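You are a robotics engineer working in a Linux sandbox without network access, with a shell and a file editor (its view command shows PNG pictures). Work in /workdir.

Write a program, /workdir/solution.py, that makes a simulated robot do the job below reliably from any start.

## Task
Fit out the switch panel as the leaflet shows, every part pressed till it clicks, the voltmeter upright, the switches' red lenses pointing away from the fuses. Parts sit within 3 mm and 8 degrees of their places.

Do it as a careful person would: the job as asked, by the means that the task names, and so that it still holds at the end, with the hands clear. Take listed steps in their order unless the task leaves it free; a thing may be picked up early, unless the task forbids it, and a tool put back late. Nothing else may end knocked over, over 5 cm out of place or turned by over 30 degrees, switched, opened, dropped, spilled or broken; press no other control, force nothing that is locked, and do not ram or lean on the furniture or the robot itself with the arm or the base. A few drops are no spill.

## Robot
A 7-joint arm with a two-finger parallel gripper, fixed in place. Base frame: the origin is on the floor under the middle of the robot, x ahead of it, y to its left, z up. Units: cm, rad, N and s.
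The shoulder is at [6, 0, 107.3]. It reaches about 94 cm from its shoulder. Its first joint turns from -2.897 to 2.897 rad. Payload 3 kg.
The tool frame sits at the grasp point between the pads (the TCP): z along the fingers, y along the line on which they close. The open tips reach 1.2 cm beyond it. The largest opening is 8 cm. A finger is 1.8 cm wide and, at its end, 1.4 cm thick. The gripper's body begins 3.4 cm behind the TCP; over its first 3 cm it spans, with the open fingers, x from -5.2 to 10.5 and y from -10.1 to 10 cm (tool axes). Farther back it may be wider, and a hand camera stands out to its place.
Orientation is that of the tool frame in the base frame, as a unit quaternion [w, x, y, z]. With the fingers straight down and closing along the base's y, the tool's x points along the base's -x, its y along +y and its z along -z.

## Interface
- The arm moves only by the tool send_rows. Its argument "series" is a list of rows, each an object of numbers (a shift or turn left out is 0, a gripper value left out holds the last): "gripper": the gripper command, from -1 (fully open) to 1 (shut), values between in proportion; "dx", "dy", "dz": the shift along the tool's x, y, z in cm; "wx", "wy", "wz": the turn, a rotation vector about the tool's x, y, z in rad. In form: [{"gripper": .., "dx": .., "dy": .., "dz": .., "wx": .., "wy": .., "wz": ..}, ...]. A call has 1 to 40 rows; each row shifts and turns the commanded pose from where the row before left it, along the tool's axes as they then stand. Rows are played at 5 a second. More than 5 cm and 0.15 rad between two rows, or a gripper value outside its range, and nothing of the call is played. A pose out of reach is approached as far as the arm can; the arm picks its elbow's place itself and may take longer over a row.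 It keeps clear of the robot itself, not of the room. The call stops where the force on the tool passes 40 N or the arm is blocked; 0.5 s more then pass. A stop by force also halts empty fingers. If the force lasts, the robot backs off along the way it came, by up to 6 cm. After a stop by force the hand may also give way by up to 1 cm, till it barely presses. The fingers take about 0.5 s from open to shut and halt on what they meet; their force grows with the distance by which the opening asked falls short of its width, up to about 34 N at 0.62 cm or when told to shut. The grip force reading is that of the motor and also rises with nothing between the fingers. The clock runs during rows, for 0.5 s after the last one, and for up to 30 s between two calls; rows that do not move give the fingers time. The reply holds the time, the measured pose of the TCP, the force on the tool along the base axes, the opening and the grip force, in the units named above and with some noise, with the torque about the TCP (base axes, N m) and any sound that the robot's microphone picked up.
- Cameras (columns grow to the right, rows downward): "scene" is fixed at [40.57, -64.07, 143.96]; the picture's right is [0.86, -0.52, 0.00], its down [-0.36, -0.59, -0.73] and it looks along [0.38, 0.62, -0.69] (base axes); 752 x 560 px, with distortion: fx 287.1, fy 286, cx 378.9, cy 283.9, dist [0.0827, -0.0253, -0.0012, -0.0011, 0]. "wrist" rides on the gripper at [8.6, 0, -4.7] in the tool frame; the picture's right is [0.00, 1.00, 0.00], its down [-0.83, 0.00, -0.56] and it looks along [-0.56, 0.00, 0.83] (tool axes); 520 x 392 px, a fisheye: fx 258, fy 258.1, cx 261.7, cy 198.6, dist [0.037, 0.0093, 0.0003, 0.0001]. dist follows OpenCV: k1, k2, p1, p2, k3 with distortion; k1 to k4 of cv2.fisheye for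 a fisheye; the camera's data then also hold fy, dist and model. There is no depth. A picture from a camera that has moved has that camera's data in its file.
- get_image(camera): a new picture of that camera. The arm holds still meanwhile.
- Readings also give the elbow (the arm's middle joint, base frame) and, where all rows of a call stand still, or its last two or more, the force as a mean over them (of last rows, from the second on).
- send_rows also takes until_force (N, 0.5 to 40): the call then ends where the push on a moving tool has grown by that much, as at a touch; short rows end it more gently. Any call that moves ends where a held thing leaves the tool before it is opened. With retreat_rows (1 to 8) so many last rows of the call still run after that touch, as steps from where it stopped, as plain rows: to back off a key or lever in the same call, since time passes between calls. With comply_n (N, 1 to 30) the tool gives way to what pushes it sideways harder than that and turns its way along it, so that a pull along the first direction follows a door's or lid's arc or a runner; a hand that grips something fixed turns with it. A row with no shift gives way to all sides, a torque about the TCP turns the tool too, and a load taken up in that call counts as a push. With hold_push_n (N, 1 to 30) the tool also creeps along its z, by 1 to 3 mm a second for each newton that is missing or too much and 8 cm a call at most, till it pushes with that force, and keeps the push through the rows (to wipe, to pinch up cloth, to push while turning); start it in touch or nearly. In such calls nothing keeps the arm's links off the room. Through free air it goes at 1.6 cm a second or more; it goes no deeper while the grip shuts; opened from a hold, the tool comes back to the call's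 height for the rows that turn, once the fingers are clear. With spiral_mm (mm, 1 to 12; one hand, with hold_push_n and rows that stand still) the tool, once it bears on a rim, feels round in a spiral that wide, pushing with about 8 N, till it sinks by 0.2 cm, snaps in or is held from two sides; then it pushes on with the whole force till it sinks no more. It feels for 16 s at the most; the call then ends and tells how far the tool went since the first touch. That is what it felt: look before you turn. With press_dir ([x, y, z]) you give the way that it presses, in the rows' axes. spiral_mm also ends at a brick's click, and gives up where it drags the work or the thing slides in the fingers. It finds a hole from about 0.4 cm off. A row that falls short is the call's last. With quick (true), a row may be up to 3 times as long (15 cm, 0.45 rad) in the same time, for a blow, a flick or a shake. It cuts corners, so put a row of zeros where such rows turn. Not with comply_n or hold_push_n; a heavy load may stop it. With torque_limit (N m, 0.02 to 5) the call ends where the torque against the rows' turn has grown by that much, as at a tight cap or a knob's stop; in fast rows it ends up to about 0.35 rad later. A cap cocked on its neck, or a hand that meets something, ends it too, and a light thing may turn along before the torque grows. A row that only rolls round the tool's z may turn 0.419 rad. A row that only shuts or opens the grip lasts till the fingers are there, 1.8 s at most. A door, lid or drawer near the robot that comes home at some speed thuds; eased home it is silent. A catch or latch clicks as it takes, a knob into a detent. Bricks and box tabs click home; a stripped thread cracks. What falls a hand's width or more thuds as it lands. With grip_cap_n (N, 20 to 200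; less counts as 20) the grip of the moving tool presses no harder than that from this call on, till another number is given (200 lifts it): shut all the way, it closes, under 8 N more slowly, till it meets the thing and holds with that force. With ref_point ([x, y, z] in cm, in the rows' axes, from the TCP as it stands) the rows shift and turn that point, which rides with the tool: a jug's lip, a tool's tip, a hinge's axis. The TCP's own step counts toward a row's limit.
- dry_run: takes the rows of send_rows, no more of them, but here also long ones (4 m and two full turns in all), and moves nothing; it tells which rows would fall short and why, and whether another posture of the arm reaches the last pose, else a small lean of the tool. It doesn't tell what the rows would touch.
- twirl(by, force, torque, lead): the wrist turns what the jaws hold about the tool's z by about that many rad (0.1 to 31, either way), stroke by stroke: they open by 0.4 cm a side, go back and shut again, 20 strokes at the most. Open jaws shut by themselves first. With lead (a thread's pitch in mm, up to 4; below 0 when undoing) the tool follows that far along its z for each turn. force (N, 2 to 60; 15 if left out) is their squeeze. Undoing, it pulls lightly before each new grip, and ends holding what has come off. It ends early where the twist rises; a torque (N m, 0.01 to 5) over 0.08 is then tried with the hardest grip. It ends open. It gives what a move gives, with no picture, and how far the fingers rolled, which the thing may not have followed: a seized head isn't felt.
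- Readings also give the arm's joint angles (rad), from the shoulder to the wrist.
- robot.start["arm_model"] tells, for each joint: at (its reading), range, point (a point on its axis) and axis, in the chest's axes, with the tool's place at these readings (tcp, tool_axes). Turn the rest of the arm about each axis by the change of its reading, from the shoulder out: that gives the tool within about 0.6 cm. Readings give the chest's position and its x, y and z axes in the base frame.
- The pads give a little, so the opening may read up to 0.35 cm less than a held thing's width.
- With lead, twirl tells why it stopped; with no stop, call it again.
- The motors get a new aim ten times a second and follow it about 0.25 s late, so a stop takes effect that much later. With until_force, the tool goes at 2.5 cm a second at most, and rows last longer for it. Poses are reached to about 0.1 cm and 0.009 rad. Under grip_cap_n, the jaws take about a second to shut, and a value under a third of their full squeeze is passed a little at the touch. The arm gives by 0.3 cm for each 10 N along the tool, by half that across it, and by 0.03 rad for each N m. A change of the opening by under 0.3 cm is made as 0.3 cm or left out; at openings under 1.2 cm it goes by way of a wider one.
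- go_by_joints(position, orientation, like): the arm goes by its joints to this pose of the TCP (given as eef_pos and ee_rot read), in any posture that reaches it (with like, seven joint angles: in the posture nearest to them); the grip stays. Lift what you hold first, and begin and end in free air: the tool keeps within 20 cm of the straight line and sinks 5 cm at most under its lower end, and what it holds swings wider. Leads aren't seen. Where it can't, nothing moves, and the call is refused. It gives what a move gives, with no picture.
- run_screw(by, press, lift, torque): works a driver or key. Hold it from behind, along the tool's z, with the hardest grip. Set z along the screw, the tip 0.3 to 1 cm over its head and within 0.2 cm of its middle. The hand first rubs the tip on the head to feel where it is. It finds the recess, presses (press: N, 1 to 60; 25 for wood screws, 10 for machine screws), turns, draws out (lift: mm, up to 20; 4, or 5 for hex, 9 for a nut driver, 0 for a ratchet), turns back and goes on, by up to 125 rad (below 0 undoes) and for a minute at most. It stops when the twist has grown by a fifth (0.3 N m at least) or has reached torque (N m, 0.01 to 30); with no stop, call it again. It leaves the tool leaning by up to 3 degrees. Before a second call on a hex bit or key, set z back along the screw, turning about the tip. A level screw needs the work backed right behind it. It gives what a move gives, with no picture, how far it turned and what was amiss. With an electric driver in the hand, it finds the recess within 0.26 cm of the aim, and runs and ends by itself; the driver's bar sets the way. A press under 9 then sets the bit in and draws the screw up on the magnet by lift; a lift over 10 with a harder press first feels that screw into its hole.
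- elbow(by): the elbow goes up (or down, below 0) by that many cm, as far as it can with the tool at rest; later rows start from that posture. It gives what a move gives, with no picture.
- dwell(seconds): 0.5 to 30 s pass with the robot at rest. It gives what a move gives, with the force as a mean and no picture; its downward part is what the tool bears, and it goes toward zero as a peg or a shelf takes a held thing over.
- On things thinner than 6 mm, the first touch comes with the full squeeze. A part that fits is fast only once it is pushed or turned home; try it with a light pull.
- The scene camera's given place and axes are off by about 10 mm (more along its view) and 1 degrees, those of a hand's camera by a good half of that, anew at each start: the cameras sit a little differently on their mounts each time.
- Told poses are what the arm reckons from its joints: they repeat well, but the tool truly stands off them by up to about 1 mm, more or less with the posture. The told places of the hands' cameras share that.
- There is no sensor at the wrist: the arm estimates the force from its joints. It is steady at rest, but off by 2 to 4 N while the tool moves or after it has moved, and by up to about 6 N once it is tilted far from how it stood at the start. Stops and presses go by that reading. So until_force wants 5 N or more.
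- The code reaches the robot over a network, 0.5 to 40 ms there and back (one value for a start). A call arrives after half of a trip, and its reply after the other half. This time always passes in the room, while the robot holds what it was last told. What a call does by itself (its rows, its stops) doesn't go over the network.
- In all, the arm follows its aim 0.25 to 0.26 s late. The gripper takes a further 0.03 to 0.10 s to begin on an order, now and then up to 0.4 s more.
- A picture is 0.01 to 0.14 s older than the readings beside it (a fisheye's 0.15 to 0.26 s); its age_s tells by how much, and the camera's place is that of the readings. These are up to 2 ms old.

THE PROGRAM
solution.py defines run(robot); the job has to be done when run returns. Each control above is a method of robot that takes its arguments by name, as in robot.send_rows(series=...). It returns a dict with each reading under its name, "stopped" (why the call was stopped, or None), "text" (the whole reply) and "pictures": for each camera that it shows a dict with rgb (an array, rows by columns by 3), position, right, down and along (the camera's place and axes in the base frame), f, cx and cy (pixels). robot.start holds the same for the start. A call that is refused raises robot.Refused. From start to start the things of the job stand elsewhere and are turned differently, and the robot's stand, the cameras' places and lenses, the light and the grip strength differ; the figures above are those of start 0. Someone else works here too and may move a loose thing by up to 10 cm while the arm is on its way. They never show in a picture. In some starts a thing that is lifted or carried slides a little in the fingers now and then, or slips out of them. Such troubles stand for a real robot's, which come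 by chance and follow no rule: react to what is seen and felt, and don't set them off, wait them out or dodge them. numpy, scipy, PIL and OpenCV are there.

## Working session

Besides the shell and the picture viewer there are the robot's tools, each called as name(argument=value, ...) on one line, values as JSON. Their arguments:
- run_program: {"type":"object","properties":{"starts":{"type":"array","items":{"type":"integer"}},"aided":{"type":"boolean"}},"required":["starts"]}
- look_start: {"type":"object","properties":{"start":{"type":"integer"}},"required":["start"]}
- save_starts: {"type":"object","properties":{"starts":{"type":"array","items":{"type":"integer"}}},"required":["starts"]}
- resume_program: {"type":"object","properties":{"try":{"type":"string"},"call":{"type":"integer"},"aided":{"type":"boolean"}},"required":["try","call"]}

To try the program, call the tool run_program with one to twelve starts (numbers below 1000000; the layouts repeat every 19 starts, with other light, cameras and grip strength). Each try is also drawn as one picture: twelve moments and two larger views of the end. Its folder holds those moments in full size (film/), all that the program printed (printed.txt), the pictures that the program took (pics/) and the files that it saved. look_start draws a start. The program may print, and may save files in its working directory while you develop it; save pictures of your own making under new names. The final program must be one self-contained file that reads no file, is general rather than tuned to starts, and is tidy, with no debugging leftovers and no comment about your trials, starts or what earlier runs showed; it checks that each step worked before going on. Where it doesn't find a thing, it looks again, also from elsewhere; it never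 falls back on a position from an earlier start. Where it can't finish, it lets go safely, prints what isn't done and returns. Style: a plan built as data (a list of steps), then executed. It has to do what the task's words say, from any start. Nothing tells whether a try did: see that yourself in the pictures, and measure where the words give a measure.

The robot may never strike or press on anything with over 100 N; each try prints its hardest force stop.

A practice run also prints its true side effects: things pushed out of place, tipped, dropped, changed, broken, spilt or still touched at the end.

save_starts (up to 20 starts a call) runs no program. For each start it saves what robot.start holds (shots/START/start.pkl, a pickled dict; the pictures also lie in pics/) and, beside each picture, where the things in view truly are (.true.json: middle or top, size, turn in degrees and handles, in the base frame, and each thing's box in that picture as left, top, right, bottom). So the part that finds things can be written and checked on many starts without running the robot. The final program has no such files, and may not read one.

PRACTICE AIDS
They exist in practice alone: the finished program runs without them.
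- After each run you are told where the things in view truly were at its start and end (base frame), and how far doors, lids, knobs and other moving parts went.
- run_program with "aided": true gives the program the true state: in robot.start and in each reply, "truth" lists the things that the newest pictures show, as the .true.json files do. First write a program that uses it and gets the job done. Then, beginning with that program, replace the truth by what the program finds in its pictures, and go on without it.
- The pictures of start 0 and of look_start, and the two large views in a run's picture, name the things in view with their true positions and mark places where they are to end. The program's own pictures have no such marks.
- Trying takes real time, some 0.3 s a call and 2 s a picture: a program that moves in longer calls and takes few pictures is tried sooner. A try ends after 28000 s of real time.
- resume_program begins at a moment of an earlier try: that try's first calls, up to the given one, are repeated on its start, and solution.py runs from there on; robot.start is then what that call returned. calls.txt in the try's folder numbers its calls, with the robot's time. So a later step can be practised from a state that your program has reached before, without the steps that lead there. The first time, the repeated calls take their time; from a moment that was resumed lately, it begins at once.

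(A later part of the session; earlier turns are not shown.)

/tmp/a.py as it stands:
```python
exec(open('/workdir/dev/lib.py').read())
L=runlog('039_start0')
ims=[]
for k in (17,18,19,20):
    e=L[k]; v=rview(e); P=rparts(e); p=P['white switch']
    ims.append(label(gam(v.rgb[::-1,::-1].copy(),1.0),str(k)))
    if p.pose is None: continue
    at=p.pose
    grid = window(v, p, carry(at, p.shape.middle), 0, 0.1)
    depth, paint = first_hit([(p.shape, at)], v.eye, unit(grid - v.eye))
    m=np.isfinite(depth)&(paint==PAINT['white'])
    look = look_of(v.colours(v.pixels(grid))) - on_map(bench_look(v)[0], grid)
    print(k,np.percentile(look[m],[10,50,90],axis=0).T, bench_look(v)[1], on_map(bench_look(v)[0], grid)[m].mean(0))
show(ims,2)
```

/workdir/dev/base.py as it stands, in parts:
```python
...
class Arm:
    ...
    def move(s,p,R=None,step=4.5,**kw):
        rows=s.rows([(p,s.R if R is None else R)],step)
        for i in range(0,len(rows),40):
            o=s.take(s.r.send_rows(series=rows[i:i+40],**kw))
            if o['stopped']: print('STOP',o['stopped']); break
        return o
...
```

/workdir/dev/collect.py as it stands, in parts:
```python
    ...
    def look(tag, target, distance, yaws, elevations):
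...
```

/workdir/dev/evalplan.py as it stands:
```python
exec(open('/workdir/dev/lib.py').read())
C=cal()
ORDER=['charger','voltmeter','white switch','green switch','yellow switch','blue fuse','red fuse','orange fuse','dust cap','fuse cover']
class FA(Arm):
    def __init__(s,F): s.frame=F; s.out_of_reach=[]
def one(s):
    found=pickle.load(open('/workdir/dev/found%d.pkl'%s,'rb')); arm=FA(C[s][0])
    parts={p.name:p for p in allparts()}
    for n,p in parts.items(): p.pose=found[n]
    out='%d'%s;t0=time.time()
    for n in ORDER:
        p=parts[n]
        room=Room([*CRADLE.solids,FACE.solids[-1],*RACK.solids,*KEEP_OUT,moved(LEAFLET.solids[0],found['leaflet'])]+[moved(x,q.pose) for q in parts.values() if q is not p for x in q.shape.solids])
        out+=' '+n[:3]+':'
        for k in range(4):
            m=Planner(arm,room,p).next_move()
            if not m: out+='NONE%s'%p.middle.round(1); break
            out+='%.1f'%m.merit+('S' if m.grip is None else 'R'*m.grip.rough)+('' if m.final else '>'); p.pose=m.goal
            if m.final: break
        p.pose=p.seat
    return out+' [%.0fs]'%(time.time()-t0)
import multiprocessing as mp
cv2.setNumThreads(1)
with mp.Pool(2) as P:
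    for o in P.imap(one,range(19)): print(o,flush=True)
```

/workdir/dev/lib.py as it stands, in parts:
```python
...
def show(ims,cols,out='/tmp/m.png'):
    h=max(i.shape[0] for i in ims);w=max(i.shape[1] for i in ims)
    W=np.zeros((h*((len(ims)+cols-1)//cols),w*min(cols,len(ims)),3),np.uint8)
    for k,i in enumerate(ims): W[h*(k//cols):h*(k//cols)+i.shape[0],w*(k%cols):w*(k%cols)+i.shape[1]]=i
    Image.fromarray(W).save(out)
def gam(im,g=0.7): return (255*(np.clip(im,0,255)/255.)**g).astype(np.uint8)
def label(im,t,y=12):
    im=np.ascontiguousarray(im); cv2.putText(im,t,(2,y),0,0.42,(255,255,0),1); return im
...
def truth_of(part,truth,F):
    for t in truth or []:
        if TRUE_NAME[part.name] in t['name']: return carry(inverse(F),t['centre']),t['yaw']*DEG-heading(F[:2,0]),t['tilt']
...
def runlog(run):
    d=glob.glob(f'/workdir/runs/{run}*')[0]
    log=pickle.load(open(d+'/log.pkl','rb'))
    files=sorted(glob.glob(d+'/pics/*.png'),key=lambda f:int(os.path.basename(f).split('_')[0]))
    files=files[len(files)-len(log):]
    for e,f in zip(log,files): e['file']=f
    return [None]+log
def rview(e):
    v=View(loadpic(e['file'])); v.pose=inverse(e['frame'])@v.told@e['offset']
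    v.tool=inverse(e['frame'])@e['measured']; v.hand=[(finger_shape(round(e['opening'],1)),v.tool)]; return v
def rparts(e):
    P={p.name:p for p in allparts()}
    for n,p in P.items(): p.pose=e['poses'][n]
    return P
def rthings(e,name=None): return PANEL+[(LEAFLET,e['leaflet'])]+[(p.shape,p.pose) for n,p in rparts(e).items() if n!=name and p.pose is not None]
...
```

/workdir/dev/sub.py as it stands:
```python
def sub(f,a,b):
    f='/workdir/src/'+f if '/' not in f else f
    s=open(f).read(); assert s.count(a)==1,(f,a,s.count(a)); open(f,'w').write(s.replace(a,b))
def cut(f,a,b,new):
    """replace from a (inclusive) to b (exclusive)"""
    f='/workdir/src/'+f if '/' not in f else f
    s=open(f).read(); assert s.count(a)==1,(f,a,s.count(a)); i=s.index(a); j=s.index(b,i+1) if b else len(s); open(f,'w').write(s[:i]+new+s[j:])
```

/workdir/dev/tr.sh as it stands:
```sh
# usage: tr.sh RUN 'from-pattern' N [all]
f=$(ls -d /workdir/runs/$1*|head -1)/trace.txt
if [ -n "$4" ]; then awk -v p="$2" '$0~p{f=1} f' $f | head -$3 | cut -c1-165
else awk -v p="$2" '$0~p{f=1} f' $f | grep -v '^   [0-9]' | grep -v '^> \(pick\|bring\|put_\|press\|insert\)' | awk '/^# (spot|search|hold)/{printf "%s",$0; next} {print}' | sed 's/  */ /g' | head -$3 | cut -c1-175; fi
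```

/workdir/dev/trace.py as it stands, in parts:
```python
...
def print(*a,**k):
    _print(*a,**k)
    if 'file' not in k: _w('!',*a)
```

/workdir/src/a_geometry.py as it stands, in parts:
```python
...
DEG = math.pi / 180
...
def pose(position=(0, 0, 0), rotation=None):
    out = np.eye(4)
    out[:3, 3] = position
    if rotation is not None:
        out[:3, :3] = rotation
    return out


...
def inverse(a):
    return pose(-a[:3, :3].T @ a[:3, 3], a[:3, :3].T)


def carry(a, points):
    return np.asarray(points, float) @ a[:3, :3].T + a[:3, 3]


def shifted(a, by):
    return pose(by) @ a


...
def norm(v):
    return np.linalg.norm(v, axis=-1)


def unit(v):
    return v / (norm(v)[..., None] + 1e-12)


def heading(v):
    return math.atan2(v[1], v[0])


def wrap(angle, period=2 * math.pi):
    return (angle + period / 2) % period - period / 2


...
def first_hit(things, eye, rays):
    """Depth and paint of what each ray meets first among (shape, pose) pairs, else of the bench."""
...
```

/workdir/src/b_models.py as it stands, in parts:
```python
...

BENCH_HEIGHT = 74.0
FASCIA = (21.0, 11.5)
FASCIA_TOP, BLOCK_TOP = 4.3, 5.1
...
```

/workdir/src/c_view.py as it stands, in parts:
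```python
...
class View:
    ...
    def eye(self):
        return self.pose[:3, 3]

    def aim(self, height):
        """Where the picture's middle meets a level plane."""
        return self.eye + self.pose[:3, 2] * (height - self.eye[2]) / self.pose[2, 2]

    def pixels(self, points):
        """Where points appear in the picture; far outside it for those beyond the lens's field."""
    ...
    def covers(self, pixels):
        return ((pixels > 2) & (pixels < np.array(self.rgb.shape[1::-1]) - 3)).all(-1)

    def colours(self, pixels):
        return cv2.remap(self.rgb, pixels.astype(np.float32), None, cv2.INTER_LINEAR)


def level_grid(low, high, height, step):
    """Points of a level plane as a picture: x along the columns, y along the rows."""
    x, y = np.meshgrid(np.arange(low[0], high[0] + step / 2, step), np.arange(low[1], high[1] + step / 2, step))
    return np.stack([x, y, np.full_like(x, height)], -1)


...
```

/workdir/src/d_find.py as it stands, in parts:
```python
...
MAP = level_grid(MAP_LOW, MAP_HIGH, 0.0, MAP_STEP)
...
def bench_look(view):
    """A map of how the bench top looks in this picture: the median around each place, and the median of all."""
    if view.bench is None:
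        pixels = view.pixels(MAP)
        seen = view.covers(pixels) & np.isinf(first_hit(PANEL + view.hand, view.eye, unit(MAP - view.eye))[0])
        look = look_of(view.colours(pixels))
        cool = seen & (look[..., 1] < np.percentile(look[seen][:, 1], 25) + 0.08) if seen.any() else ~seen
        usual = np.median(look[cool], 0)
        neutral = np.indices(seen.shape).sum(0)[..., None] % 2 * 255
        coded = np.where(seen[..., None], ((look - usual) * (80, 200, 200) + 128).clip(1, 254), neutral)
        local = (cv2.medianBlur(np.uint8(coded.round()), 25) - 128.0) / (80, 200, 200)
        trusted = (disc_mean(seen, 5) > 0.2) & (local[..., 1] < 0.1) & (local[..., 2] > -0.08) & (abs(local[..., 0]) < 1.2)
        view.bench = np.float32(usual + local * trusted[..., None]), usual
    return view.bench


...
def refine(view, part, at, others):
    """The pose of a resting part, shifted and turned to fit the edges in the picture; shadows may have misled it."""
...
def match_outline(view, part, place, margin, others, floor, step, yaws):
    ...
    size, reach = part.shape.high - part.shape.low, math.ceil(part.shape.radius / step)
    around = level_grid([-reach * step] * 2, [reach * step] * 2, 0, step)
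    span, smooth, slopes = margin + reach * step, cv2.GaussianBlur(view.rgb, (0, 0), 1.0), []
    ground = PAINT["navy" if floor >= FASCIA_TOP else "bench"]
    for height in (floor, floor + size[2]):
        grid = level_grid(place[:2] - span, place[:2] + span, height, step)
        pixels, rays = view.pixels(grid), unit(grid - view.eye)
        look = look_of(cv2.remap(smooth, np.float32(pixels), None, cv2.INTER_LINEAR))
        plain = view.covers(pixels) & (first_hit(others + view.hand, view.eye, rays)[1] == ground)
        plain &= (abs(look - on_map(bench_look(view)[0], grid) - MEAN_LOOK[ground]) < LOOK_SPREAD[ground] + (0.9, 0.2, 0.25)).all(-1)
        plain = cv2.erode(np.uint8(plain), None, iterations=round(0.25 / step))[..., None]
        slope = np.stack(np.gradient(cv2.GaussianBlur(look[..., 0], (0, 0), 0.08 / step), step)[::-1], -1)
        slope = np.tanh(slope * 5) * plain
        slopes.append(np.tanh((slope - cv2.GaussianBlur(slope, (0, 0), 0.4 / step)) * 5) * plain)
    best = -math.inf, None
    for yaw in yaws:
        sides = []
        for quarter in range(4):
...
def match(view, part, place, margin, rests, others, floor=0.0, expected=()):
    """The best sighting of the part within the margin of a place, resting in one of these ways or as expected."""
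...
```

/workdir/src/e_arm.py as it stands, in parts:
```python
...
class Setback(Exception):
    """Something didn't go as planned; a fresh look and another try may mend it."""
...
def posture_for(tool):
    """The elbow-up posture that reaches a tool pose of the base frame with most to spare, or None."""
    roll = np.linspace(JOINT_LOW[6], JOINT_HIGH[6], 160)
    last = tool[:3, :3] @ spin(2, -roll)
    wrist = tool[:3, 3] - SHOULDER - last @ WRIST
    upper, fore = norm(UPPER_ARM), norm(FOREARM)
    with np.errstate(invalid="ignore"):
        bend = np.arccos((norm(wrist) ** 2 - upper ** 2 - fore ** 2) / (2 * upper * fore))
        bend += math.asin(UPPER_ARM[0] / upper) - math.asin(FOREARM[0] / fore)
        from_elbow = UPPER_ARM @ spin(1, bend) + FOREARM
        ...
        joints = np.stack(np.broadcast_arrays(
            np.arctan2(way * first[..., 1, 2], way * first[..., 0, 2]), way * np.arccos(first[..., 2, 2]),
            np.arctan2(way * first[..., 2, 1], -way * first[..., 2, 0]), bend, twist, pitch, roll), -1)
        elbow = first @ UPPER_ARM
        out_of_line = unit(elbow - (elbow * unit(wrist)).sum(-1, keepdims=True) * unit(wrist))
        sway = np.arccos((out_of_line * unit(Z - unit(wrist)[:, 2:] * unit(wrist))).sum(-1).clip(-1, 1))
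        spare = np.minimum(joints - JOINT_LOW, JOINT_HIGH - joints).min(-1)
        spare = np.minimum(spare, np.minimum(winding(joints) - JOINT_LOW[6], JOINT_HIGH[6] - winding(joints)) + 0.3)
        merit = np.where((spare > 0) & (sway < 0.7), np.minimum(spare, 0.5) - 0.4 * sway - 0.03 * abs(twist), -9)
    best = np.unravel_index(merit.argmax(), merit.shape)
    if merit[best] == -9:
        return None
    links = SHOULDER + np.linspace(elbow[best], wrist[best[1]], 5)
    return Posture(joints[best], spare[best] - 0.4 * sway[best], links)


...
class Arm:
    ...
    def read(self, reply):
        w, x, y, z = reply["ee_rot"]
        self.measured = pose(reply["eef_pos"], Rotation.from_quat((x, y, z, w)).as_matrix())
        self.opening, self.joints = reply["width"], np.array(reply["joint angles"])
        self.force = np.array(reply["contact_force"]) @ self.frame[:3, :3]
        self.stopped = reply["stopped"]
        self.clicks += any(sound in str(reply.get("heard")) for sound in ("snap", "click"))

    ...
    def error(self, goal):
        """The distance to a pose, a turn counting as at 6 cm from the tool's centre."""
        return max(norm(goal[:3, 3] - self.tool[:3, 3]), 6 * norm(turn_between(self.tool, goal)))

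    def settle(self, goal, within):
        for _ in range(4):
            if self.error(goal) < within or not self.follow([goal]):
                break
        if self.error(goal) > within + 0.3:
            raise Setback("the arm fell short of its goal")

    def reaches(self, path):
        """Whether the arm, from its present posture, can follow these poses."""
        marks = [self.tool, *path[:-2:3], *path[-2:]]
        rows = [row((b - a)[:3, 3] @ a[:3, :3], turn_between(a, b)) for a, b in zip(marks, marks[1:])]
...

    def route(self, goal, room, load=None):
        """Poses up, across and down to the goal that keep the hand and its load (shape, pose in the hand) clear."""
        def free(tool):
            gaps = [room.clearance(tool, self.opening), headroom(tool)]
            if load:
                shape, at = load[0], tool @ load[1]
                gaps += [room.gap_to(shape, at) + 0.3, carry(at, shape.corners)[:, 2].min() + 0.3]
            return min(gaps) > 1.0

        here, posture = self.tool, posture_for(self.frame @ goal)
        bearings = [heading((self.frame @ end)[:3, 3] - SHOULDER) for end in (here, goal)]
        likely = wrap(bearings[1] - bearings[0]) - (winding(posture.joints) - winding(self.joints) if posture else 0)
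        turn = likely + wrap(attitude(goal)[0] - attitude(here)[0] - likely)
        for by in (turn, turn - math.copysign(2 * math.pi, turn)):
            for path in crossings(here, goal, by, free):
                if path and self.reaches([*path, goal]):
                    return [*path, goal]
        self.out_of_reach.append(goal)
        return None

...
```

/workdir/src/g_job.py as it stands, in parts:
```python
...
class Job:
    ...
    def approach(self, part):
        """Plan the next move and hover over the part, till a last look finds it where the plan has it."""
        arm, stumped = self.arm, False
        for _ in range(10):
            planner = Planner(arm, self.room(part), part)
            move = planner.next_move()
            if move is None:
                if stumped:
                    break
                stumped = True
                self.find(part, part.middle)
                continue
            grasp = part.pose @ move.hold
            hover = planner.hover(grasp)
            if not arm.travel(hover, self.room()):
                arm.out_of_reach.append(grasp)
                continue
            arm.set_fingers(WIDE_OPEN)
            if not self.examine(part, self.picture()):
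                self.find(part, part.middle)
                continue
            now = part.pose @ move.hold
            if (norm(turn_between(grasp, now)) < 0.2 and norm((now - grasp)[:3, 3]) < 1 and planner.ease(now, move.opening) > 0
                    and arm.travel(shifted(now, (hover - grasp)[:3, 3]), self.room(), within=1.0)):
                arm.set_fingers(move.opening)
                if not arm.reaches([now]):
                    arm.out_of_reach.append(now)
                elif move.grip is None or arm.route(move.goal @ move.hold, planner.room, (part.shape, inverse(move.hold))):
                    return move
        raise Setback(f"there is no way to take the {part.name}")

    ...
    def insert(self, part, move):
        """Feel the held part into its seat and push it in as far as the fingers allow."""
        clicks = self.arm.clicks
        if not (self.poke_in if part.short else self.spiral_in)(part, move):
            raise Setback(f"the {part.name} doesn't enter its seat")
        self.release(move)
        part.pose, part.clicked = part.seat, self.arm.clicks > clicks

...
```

View /tmp/m.png

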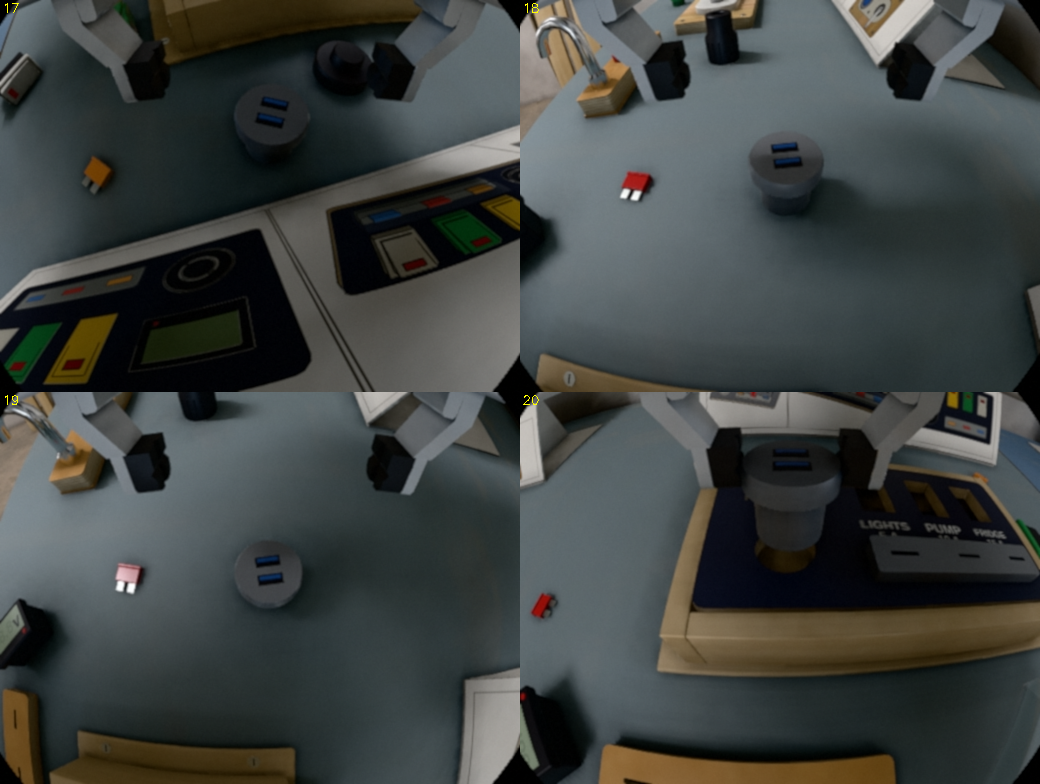

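```bash
cd /workdir; export OMP_NUM_THREADS=1 OPENBLAS_NUM_THREADS=1; sed -i 's/(17,18,19,20)/(23,24)/' /tmp/a.py; python /tmp/a.py
```

```text
23 [[ 0.063  0.673  0.732]
 [ 0.342  0.356  0.364]
 [-0.288 -0.27  -0.249]] [ 3.911 -0.342  0.21 ] [ 3.911 -0.342  0.21 ]
24 [[ 0.172  0.68   0.804]
 [ 0.287  0.315  0.328]
 [-0.305 -0.267 -0.228]] [ 4.075 -0.3    0.202] [ 4.075 -0.3    0.202]
```

View /tmp/m.png

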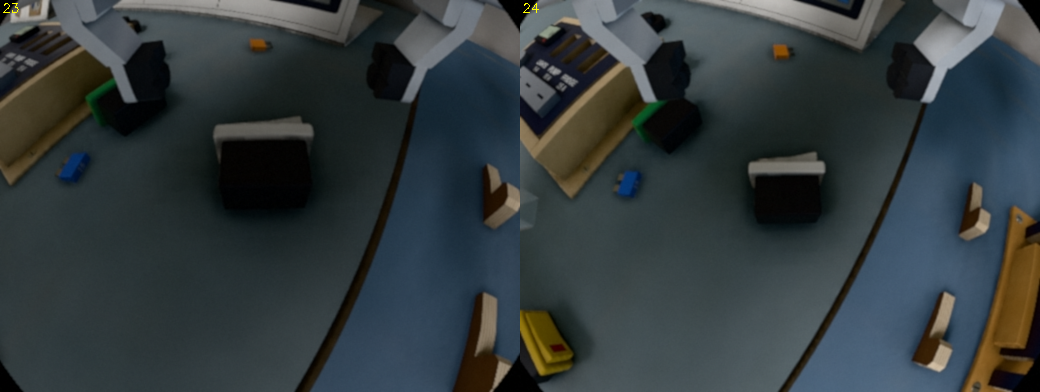

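```bash
cd /workdir; export OMP_NUM_THREADS=1 OPENBLAS_NUM_THREADS=1; cat > /tmp/a.py <<'P'
exec(open('/workdir/dev/lib.py').read())
import glob
ims=[]
for r in sorted(glob.glob('/workdir/runs/03[89]_*')):
    L=runlog(os.path.basename(r)); last=L[-1]
    g=level_grid((-52,-28),(52,38),0,0.32); acc=np.zeros(g.shape); best=np.full(g.shape[:2],1e9)
    for k in range(7,13):
        e=dict(L[k]); e['frame']=last['frame']; e['offset']=last['offset']; v=rview(e)
        px=v.pixels(g); ok=v.covers(px)&np.isinf(first_hit(v.hand,v.eye,unit(g-v.eye))[0]); d=np.where(ok,norm(g-v.eye),1e9)
        m=d<best; acc[m]=v.colours(px)[m]; best[m]=d[m]
    ims.append(label(gam(acc[::-1].copy()),r[-7:]))
show(ims,3)
P
python /tmp/a.py
```

```text
(no output)
```

View /tmp/m.png

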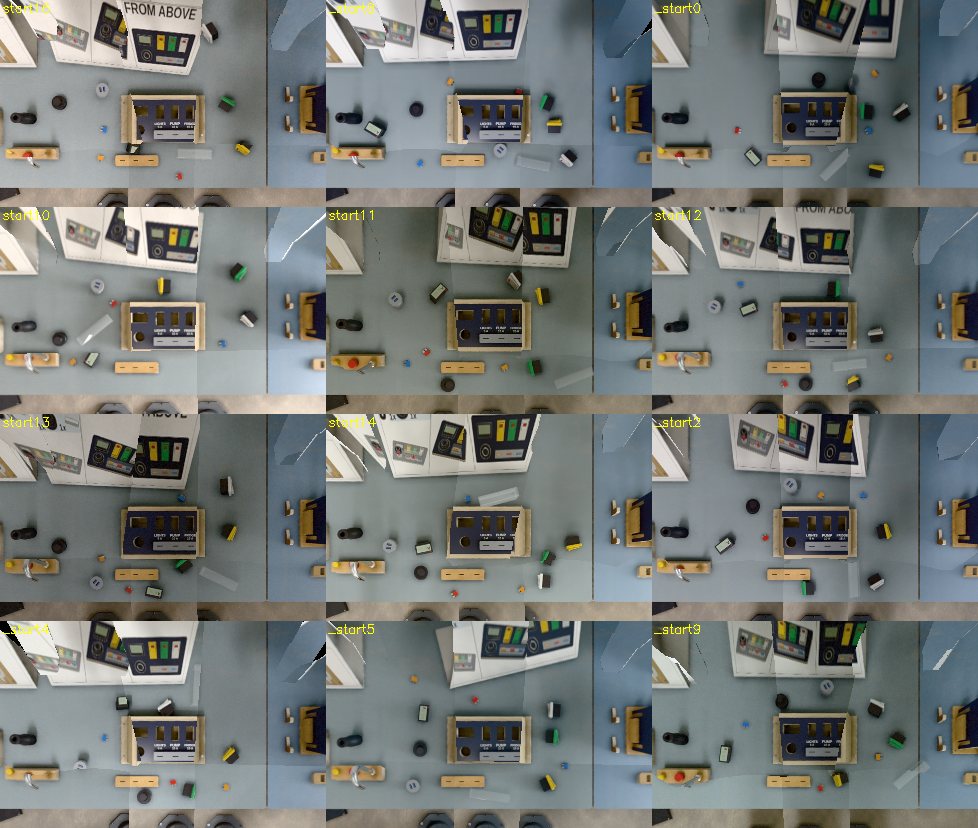

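```bash
cd /workdir; export OMP_NUM_THREADS=1 OPENBLAS_NUM_THREADS=1; cat > /tmp/e.py <<'P'
exec(open('/workdir/dev/sub.py').read())
sub('b_models.py','BENCH_HEIGHT = 74.0\n','BENCH_HEIGHT, BENCH_FRONT, BENCH_SEAM = 74.0, -21.8, 33.4\n')
sub('d_find.py','''        cool = seen & (look[..., 1] < np.percentile(look[seen][:, 1], 25) + 0.08) if seen.any() else ~seen
''','''        own = seen & (MAP[..., 0] < BENCH_SEAM) & (MAP[..., 1] > BENCH_FRONT)
        cool = own & (look[..., 1] < np.percentile(look[own][:, 1], 25) + 0.08) if own.any() else ~own
''')
sub('d_find.py','''        plain = view.covers(pixels) & (first_hit(others + view.hand, view.eye, rays)[1] == ground)
''','''        behind = view.eye + (grid - view.eye) * view.eye[2] / (view.eye[2] - height)
        plain = view.covers(pixels) & (first_hit(others + view.hand, view.eye, rays)[1] == ground)
        plain &= (floor > 0) | (behind[..., 1] > BENCH_FRONT) & (abs(behind[..., 0] - BENCH_SEAM) > 0.4)
''')
P
python /tmp/e.py; cat > /tmp/a.py <<'P'
exec(open('/workdir/dev/lib.py').read())
import glob
def one(r):
    L=runlog(os.path.basename(r)); out=[]
    for k in range(13,len(L)):
        e=L[k]; P=rparts(e); p=P['fuse cover']
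        if p.pose is None or e['held'] or norm(p.pose[:3,3]-p.seat[:3,3])<0.1: continue
        v=rview(e); t=truth_of(p,e['truth'],e['frame'])
        if t is None or norm(v.aim(1)-t[0])>7: continue
        s=match(v,p,p.middle,1.5,p.rests,rthings(e,'fuse cover'),0,[p.pose]); d=(t[0]-carry(s.pose,p.shape.middle))@s.pose[:3,:3]
        out.append('%d: %.2f %.2f y%.1f s%.2f x%.2f'%(k,d[0],d[1],wrap(t[1]-heading(s.pose[:2,0]),math.pi)/DEG,s.support,s.exposed))
    return r[-11:]+' '+' | '.join(out)
import multiprocessing as mp
cv2.setNumThreads(1)
with mp.Pool(2) as Q:
    for o in Q.imap(one,sorted(glob.glob('/workdir/runs/03[89]_*'))): print(o)
L=runlog('039_start0')
for k in (23,24):
    e=L[k]; p=rparts(e)['white switch']; s=refine(rview(e),p,p.pose,rthings(e,p.name)); print(s.support,s.colour,s.edges)
P
python /tmp/a.py; sh dev/tr.sh 039_start13 'approach orange' 48 all
```

```text
038_start16 34: 0.11 -0.10 y1.5 s0.90 x1.00 | 43: -0.11 0.17 y0.5 s0.92 x1.00 | 44: 0.00 0.09 y0.2 s1.11 x1.00
/038_start8 50: -0.56 0.14 y1.7 s0.67 x1.00 | 51: 0.03 -0.00 y0.2 s0.82 x1.00
/039_start0 
039_start10 39: -0.04 0.06 y-0.2 s1.21 x1.00
039_start11 39: -0.18 0.08 y0.2 s0.92 x1.00
039_start12 32: 0.03 0.46 y6.0 s0.47 x0.94 | 47: 0.03 -0.02 y0.5 s0.95 x1.00 | 48: -0.12 -0.04 y-0.0 s0.76 x1.00
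039_start13 
039_start14 43: 0.03 -0.02 y0.5 s0.93 x1.00
/039_start2 18: 0.48 -0.02 y-0.5 s0.66 x0.89 | 43: -0.19 -0.18 y-0.5 s0.72 x1.00 | 44: 0.14 -0.07 y0.2 s0.81 x1.00
/039_start4 
/039_start5 41: -0.11 -0.13 y-0.0 s0.76 x1.00
/039_start9 40: -0.20 -0.02 y-0.1 s1.12 x1.00
21.56342 0.9552297 0.868421052631579
16.702188 0.9497673 0.8552631578947368
> approach orange fuse
# plan orange fuse stage w1.82 o3.22 rough False merit 4.8 pick [-160.    0.   -0.] place [45.  0. -0.] at [-23.68  -8.68   0.2 ] hold [0.   1.04 1.9 ]
   440 t661 r24 [-20.3   -8.37   5.99] F[ 0.8 -1.3  0.9] w2.77  
   441 t662 r3 [-20.28  -8.38   5.87] F[-1.  -1.1 -0.4] w8.02  
   442 t663 r2 [-20.28  -8.38   5.87] F[-1.  -1.1 -0.3] w8.02  
   443 picture 40
# spot orange fuse 
      [sup 3.1 col 0.92 edge 0.80 exp 1.00] [-19.51  -8.18   0.24] yaw -67.0 true-est [0.02 0.07 0.06] tyaw -67 tilt 87
   445 t665 r2 [-20.31  -8.56   5.86] F[ 1.8 -1.   0.2] w8.02  
   446 t666 r3 [-20.31  -8.56   5.86] F[ 1.8 -1.1  0.2] w3.19  
> pick orange fuse
   449 t668 r8 [-20.31  -8.53   2.17] F[-0.4 -2.1 -0.1] w3.19  
   450 t670 r8 [-20.35  -8.61   1.21] F[-0.3 -2.5  0.5] w3.19  stopped in row 7: the force on the tool changed by as much as was aske
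   451 t671 r4 [-20.36  -8.58   1.21] F[-0.2 -2.3  0.2] w3.19  stopped in row 3: the force on the tool changed by as much as was aske
# skim 0.13 0.01
   452 t672 r1 [-20.31  -8.5    1.34] F[-0.4 -2.7  0. ] w3.19  
   453 t674 r3 [-20.3   -8.5    1.34] F[-0.1 -2.6  0. ] w1.79  
> bring orange fuse
   455 t679 r23 [-22.44  -7.45   3.15] F[-0.6 -0.6  0.2] w1.79  
> put_down orange fuse
   456 t681 r8 [-22.4   -7.48   1.27] F[-0.3 -1.   2.1] w1.79  stopped in row 8: the force on the tool changed by as much as was aske
   457 t682 r2 [-22.38  -7.48   1.27] F[ 0.5 -0.9  0.1] w1.79  stopped in row 2: the force on the tool changed by as much as was aske
   458 t683 r1 [-22.41  -7.49   1.38] F[-0.6 -0.9 -0.2] w1.79  
   459 t684 r3 [-22.41  -7.49   1.38] F[-0.6 -0.9 -0.2] w2.77  
   460 t685 r3 [-22.4   -7.43   5.88] F[ 1.4 -2.  -0.9] w2.77  
> approach orange fuse
# plan orange fuse final w1.82 o3.22 rough False merit 1.2 pick [ 45. -45.  -0.] place [90. 42.  0.] at [-0.8  -3.4   4.82] hold [0.   1.33 1.91]
   462 t688 r8 [-22.4   -7.32   6.17] F[-0.6 -1.3  1. ] w2.77  
   463 t689 r3 [-22.34  -7.32   6.14] F[-0.4 -1.3  0.7] w7.98  
   464 t690 r2 [-22.34  -7.32   6.14] F[-0.4 -1.4  0.7] w7.98  
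   465 picture 41
# spot orange fuse 
      [sup 2.7 col 0.93 edge 0.92 exp 1.00] [-22.99  -8.11   0.24] yaw 132.9 true-est [0.02 0.06 0.06] tyaw 132 tilt 87
   467 t691 r2 [-22.33  -7.57   6.12] F[ 0.6 -1.1 -0.1] w7.98  
   468 t693 r3 [-22.33  -7.57   6.13] F[ 0.7 -1.  -0.2] w3.19  
> pick orange fuse
   471 t695 r8 [-22.37  -7.56   2.35] F[-0.4 -1.5  0.9] w3.19  
   472 t697 r8 [-22.41  -7.54   1.49] F[ 0.1 -1.2 -0.1] w3.19  stopped in row 7: the force on the tool changed by as much as was aske
   473 t698 r4 [-22.42  -7.53   1.49] F[ 0.1 -2.3  1.6] w3.19  stopped in row 3: the force on the tool changed by as much as was aske
# skim 0.13 0.01
   474 t699 r1 [-22.26  -7.5    1.57] F[-0.2 -2.1 -0.4] w3.19  
   475 t700 r1 [-22.35  -7.45   1.7 ] F[ 0.1 -1.9  1.2] w3.19  
   476 t701 r1 [-22.33  -7.6    1.57] F[-0.2 -1.3  0.8] w3.19  
   477 t701 r1 [-22.28  -7.41   1.64] F[ 0.2 -0.9  0.9] w3.19  
   478 t703 r3 [-22.28  -7.42   1.64] F[ 0.2 -0.9  0.9] w1.79  
> bring orange fuse
   480 t707 r17 [-0.82 -4.88 10.21] F[-0.9 -1.2 -0.6] w1.79  
> insert orange fuse
```

```bash
cd /workdir; awk '/^> insert orange/{f=1} f' runs/039_start13/trace.txt | grep -v '^      ' | head -60 | cut -c1-170; head -c 600 runs/039_start13/calls.txt; ls runs/039_start13 | head
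```

```text
> insert orange fuse
   481 t708 r2 [-0.83 -4.88 10.17] F[-1.  -1.1 -0.6] w1.79  
   482 picture 42
# hold orange fuse 
   483 t709 r5 [-0.86 -4.87  8.54] F[-0.5 -1.9 -0.2] w1.79  
   484 t710 r1 [-0.72 -4.66  7.77] F[-0.7 -0.3  1.2] w1.79  
   485 t711 r1 [-0.72 -4.66  7.75] F[-0.9 -0.5  1. ] w1.79  
   486 t711 r1 [-0.72 -4.66  7.75] F[-0.8 -0.5  1. ] w1.79  
   487 t712 r1 [-0.72 -4.66  7.75] F[-0.8 -0.6  1. ] w1.79  
   488 t714 r12 [-0.74 -4.67  7.4 ] F[-0.8 -1.2  0.6] w1.79  
   489 t715 r5 [-0.74 -4.68  8.94] F[-0.1 -0.9 -1.9] w1.79  
! Setback: the orange fuse doesn't enter its seat.
> recover
> bring orange fuse
   491 t719 r16 [-22.31  -7.37   3.43] F[-0.7 -1.7  0.9] w1.79  
> put_down orange fuse
   492 t722 r8 [-22.34  -7.37   1.62] F[ 1.7 -1.7  2.2] w1.79  stopped in row 8: the force on the tool changed by as much as was aske
   493 t723 r2 [-22.33  -7.36   1.62] F[ 1.9 -1.9  1.6] w1.79  stopped in row 2: the force on the tool changed by as much as was aske
   494 t724 r1 [-22.34  -7.37   1.71] F[ 1.8 -1.8  0.5] w1.79  
   495 t725 r3 [-22.34  -7.37   1.7 ] F[ 1.8 -1.8  0.5] w2.77  
   496 t726 r3 [-22.29  -7.36   6.25] F[-0.1 -1.   0.1] w2.77  
   497 t726 r1 [-22.26  -7.39   9.21] F[ 0.9 -1.9  1.2] w2.77  
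> approach orange fuse
# plan orange fuse final w1.82 o3.22 rough False merit 1.1 pick [ 43. -45.  -0.] place [90. 42.  0.] at [-0.8  -3.4   4.82] hold [0.   1.33 1.91]
   499 t728 r2 [-22.36  -7.47   6.15] F[ 0.2 -1.9  0.6] w2.77  
   500 t729 r3 [-22.33  -7.44   6.13] F[ 1.1 -1.3  1.4] w7.94  
   501 t730 r2 [-22.33  -7.44   6.13] F[ 1.  -1.3  1.4] w7.94  
   502 picture 43
# spot orange fuse 
   504 t731 r2 [-22.43  -7.58   6.18] F[-0.1 -1.   0.6] w7.94  
   505 t732 r3 [-22.4   -7.58   6.19] F[-0.3 -0.8  0.6] w3.27  
> pick orange fuse
   508 t735 r8 [-22.45  -7.56   2.38] F[-0.4 -1.6  1.4] w3.27  
   509 t737 r8 [-22.41  -7.55   1.49] F[-0.9 -1.5  0.7] w3.23  stopped in row 8: the force on the tool changed by as much as was aske
   510 t738 r4 [-22.41  -7.55   1.49] F[-0.8 -1.2  0.4] w3.23  stopped in row 3: the force on the tool changed by as much as was aske
# skim 0.13 0.01
   511 t739 r1 [-22.37  -7.63   1.57] F[-0.3 -2.5 -0.6] w3.27  
   512 t740 r3 [-22.34  -7.65   1.57] F[-0.6 -2.1 -0.7] w1.79  
> bring orange fuse
   514 t744 r17 [-0.93 -4.63 10.14] F[-0.3 -0.7  0.3] w1.79  
> insert orange fuse
   515 t745 r2 [-0.87 -4.57 10.1 ] F[-1.3 -0.8 -0.6] w1.79  
   516 picture 44
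# hold orange fuse 
   517 t747 r6 [-0.85 -4.52  8.47] F[0.6 0.1 0.9] w1.79  
   518 t747 r1 [-0.84 -4.54  8.14] F[-0.8  0.1  0. ] w1.79  
   519 t748 r1 [-0.73 -4.57  7.98] F[ 0.4  0.5 -0.5] w1.79  
   520 t749 r1 [-0.79 -4.56  7.99] F[-0.4 -0.4 -1.7] w1.79  
   521 t750 r1 [-0.8  -4.57  7.87] F[ 0.2  0.4 -1.3] w1.79  
   522 t751 r14 [-0.76 -4.57  7.5 ] F[-0.9 -0.9  0.3] w1.79  
   523 t753 r5 [-0.73 -4.57  9.05] F[-0.9 -0.5 -0.4] w1.79  
! Setback: the orange fuse doesn't enter its seat.
> recover
> bring orange fuse
   525 t757 r16 [-22.43  -7.55   3.35] F[ 0.6 -1.3  0.4] w1.79  
> put_down orange fuse
   526 t759 r8 [-22.42  -7.53   1.55] F[-0.6 -1.7  1.8] w1.79  stopped in row 8: the force on the tool changed by as much as was aske
   527 t760 r2 [-22.42  -7.53   1.55] F[ 0.1 -1.3  0.9] w1.79  stopped in row 2: the force on the tool changed by as much as was aske
   528 t761 r1 [-22.41  -7.55   1.66] F[-0.7 -1.   0.5] w1.79  
   529 t762 r3 [-22.41  -7.55   1.66] F[-0.7 -1.   0.5] w2.77  
1 1.0 s send_rows
2 1.0 s get_image
3 2.6 s dry_run
4 5.5 s send_rows
5 6.4 s send_rows
6 6.5 s get_image
7 7.0 s dry_run
8 9.1 s send_rows
9 10.0 s send_rows
10 10.0 s get_image
11 10.3 s dry_run
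12 13.6 s send_rows
13 14.5 s send_rows
14 14.6 s get_image
15 14.7 s dry_run
16 19.3 s send_rows
17 20.2 s send_rows
18 20.2 s get_image
19 20.4 s dry_run
20 24.9 s send_rows
21 25.9 s send_rows
22 25.9 s get_image
23 26.1 s dry_run
24 29.4 s send_rows
25 30.3 s send_rows
26 30.3 s get_image
27 30.5 s dry_run
28 32.5 s send_rows
29 33.5 s send_rows
30 33.5 s get_image
31 33.7 s dry_run
32 35.6 s sencalls.txt
film
film.png
log.pkl
pics
printed.txt
solution.py
trace.txt
```

```bash
cd /workdir; export OMP_NUM_THREADS=1 OPENBLAS_NUM_THREADS=1; python dev/evalplan.py > /tmp/plan_before.txt; cat > /tmp/e.py <<'P'
exec(open('/workdir/dev/sub.py').read())
sub('e_arm.py','merit = np.where((spare > 0) & (sway < 0.7), np','merit = np.where((spare > 0) & (sway < 0.7) & (abs(twist) < 1.75), np')
sub('e_arm.py','"""The elbow-up posture that reaches','"""The posture, elbow up and wrist not turned over, that reaches')
sub('e_arm.py','''        if self.error(goal) > within + 0.3:
            raise Setback("the arm fell short of its goal")
''','''        if self.error(goal) > within + 0.3:
            self.out_of_reach += [] if self.stopped else [goal]
            raise Setback("the arm fell short of its goal")
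''')
sub('e_arm.py','''    def route(self, goal''','''    def can_go_on(self, goal):
        """Whether the arm can go straight on to a pose; one that it can't is left out of later plans."""
        reached = self.reaches([goal])
        self.out_of_reach += [] if reached else [goal]
        return reached

    def route(self, goal''')
sub('g_job.py','''                if not arm.reaches([now]):
                    arm.out_of_reach.append(now)
                elif move.grip is None or arm.route(move.goal @ move.hold, planner.room, (part.shape, inverse(move.hold))):
                    return move
''','''                load = part.shape, inverse(move.hold)
                if arm.can_go_on(now) and (move.grip is None or arm.route(move.goal @ move.hold, planner.room, load)):
                    return move
''')
sub('g_job.py','''                stumped = True
''','''                stumped, arm.out_of_reach = True, []
''')
sub('g_job.py','''        clicks = self.arm.clicks
        if not (self.poke_in''','''        clicks = self.arm.clicks
        if not self.arm.can_go_on(shifted(move.goal @ move.hold, -0.7 * Z)):
            raise Setback(f"the arm doesn't reach down to the seat of the {part.name}")
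        if not (self.poke_in''')
P
python /tmp/e.py; python dev/evalplan.py > /tmp/plan_after.txt; cat /tmp/plan_after.txt; diff <(sed 's/ \[.*//' /tmp/plan_before.txt) <(sed 's/ \[.*//' /tmp/plan_after.txt) | grep '^<'
```

```text
Still running in the background as job /tmp/bash_jobs.1000/58f9b14d4eea (pid 7146).
```

```bash
cd /workdir; cat /tmp/plan_before.txt; cat /tmp/plan_after.txt; awk '/^> find yellow/{f=1} f' runs/039_start4/trace.txt | grep "picture" | head -14 | tr '\n' ' '
```

```text
0 cha:3.8 vol:4.0 whi:4.8>3.0>4.0 gre:4.3>3.4>4.0 yel:3.4>4.0 blu:4.2>2.3 red:4.5>1.3 ora:3.6>2.3 dus:4.1 fus:4.2 [30s]
1 cha:4.0 vol:4.0 whi:4.8>3.5>4.0 gre:4.7>3.5>4.0 yel:3.9>3.7>4.0 blu:4.3>2.3 red:1.4 ora:2.3 dus:4.3 fus:3.5 [33s]
2 cha:3.6 vol:4.4>4.0 whi:3.7>4.0 gre:3.8>3.7>4.0 yel:3.6>4.0 blu:4.3>2.3 red:3.5R>1.5 ora:3.2R>2.3 dus:4.3 fus:4.2 [25s]
3 cha:4.2>4.0 vol:3.4 whi:4.6>3.6>4.0 gre:3.9>3.0>4.0 yel:3.3>4.0 blu:2.1R>2.3 red:4.8>2.3 ora:4.6>1.8 dus:4.3 fus:2.1R>4.2 [64s]
4 cha:4.0 vol:4.0 whi:3.1>3.5>4.0 gre:3.6>4.0 yel:4.8>3.7>4.0 blu:4.6>2.1 red:4.6>2.3 ora:2.3 dus:4.3 fus:4.2 [31s]
5 cha:4.0 vol:4.0 whi:4.6>3.4>4.0 gre:3.7>4.0 yel:3.5>4.0 blu:1.4 red:3.6>2.3 ora:2.3 dus:4.3 fus:4.1 [23s]
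6 cha:4.0 vol:4.0 whi:2.7>4.0 gre:3.3>4.0 yel:1.6R>2.5>4.0 blu:4.8>2.3 red:4.3>2.3 ora:3.9R>2.3 dus:4.3 fus:4.2 [26s]
7 cha:4.0 vol:4.0 whi:4.0>1.9>4.0 gre:2.9>4.0 yel:3.7>4.0 blu:0.0S>3.7>1.8 red:3.9>1.8 ora:3.9R>1.3 dus:4.3 fus:4.3>4.2 [33s]
8 cha:4.0 vol:2.5>4.0 whi:2.9>4.0 gre:4.6>3.0>4.0 yel:3.9>3.7>4.0 blu:4.6>2.1 red:2.9R>4.6>2.3 ora:2.9R>2.3 dus:4.3 fus:4.2 [34s]
9 cha:4.6>4.0 vol:4.0 whi:4.7>2.6>4.0 gre:3.4>4.0 yel:3.8>3.6>4.0 blu:4.1R>1.3 red:3.6>2.3 ora:4.4>2.0 dus:4.3 fus:4.2 [42s]
10 cha:4.0 vol:4.0 whi:3.7>4.0 gre:3.7>4.0 yel:3.6>3.7>4.0 blu:2.3 red:3.9>2.3 ora:2.6R>2.3 dus:4.0 fus:4.2 [24s]
11 cha:3.5 vol:4.0 whi:2.5>1.2>4.0 gre:4.4>2.9>4.0 yel:4.8>3.1>4.0 blu:1.2 red:4.1R>1.5 ora:3.8>2.0 dus:4.3 fus:4.2 [37s]
12 cha:4.0 vol:4.0 whi:3.9>3.7>4.0 gre:3.5>2.9>4.0 yel:4.8>3.7>4.0 blu:4.7>2.3 red:4.0R>2.3 ora:4.8>2.3 dus:4.1 fus:4.3>4.2 [33s]
13 cha:4.0 vol:4.0 whi:3.3>2.5>4.0 gre:2.1R>2.7>4.0 yel:3.7>4.0 blu:1.2R>4.8>1.8 red:2.1 ora:4.8>1.2 dus:3.8 fus:4.2 [40s]
14 cha:4.0 vol:4.0 whi:3.1>4.0 gre:4.8>3.7>4.0 yel:3.7>4.0 blu:3.3R>2.3 red:4.6>2.3 ora:4.8>2.3 dus:4.3 fus:2.2 [20s]
15 cha:4.0 vol:4.0 whi:2.9>4.0 gre:2.2>4.0 yel:3.0>4.0 blu:3.9R>1.3 red:3.3R>2.3 ora:4.8>2.3 dus:4.3 fus:2.6>4.2 [16s]
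16 cha:4.0 vol:3.8 whi:-1.4R>2.7>4.0 gre:4.7>3.0>4.0 yel:3.3>4.0 blu:4.2>2.3 red:4.3>2.3 ora:4.6>2.1 dus:4.3 fus:4.1>4.2 [61s]
17 cha:3.8 vol:3.2 whi:2.9>4.0 gre:4.8>3.7>4.0 yel:4.8>3.7>4.0 blu:3.7R>2.3 red:1.9 ora:4.1R>2.3 dus:4.3 fus:4.2 [25s]
18 cha:4.0 vol:4.0 whi:1.3>4.0 gre:3.7>4.0 yel:3.1>4.0 blu:2.3 red:4.0>1.6 ora:3.6R>2.3 dus:4.3 fus:2.8 [13s]
0 cha:3.8 vol:4.0 whi:4.8>3.0>4.0 gre:4.3>3.4>4.0 yel:3.4>4.0 blu:4.2>1.9 red:4.8>2.0 ora:3.6>2.2 dus:4.1 fus:4.2 [33s]
1 cha:4.0 vol:4.0 whi:4.8>3.5>4.0 gre:4.7>3.5>4.0 yel:3.9>3.7>4.0 blu:4.3>2.1 red:4.8>1.9 ora:2.3 dus:4.3 fus:3.5 [32s]
2 cha:3.6 vol:4.4>4.0 whi:3.7>4.0 gre:3.8>3.7>4.0 yel:3.6>4.0 blu:4.3>2.2 red:2.9R>2.3 ora:3.2R>2.3 dus:4.3 fus:4.2 [28s]
3 cha:4.2>4.0 vol:3.4 whi:4.6>3.6>4.0 gre:3.9>3.0>4.0 yel:2.8>4.0 blu:2.1R>2.2 red:4.8>2.3 ora:4.8>2.3 dus:4.3 fus:2.1R>4.2 [37s]
4 cha:4.0 vol:4.0 whi:3.1>2.4>4.0 gre:3.3>4.0 yel:4.8>3.7>4.0 blu:4.6>2.1 red:4.6>2.3 ora:2.3 dus:4.3 fus:4.2 [20s]
5 cha:4.0 vol:4.0 whi:4.6>3.4>4.0 gre:3.7>4.0 yel:3.5>4.0 blu:4.8>2.3 red:3.6>2.3 ora:2.3 dus:4.3 fus:4.1 [15s]
6 cha:4.0 vol:4.0 whi:2.7>4.0 gre:2.9>4.0 yel:1.6R>2.5>4.0 blu:4.8>1.2 red:4.3>2.0 ora:3.9R>1.5 dus:4.3 fus:4.2 [27s]
7 cha:4.0 vol:4.0 whi:4.0>1.9>4.0 gre:2.9>4.0 yel:3.7>4.0 blu:0.0S>3.9>2.1 red:4.1>2.3 ora:3.2R>2.3 dus:4.3 fus:4.3>4.2 [33s]
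8 cha:4.0 vol:2.5>4.0 whi:2.3>2.8>4.0 gre:4.6>3.0>4.0 yel:3.9>3.7>4.0 blu:4.6>2.1 red:2.9R>4.6>2.0 ora:2.9R>2.0 dus:4.3 fus:4.2 [34s]
9 cha:4.6>4.0 vol:4.0 whi:4.7>2.6>4.0 gre:3.3>4.0 yel:3.8>2.9>4.0 blu:4.2>1.7 red:3.6>2.1 ora:4.5>2.2 dus:4.3 fus:4.2 [44s]
10 cha:4.0 vol:4.0 whi:2.7>4.0 gre:3.7>4.0 yel:3.6>3.7>4.0 blu:2.3 red:3.9>2.3 ora:2.6R>2.3 dus:4.0 fus:4.2 [19s]
11 cha:3.5 vol:4.0 whi:2.5>0.2>4.0 gre:4.4>2.9>4.0 yel:4.8>2.4>4.0 blu:4.8>1.6 red:4.0>2.3 ora:4.3>1.3 dus:4.3 fus:4.2 [32s]
12 cha:4.0 vol:4.0 whi:3.9>3.7>4.0 gre:3.5>2.9>4.0 yel:4.8>3.7>4.0 blu:4.7>2.3 red:4.0R>2.1 ora:4.8>2.3 dus:4.1 fus:4.3>4.2 [37s]
13 cha:4.0 vol:4.0 whi:3.3>2.5>4.0 gre:2.1R>2.7>4.0 yel:3.7>4.0 blu:1.2R>4.8>1.7 red:4.8>1.4 ora:4.8>1.9 dus:3.8 fus:4.2 [45s]
14 cha:4.0 vol:4.0 whi:3.1>4.0 gre:4.8>3.7>4.0 yel:3.7>4.0 blu:3.3R>1.9 red:4.6>2.0 ora:4.8>2.2 dus:4.3 fus:2.2 [20s]
15 cha:4.0 vol:4.0 whi:2.9>4.0 gre:2.2>4.0 yel:3.0>4.0 blu:3.9R>1.9 red:3.3R>2.1 ora:4.8>2.3 dus:4.3 fus:2.6>4.2 [20s]
   314 picture 32    318 picture 33    322 picture 34    326 picture 35    330 picture 36    345 picture 37    349 picture 38    353 picture 39    368 picture 40    372 picture 41    376 picture 42    380 picture 43    384 picture 44    388 picture 45 
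```

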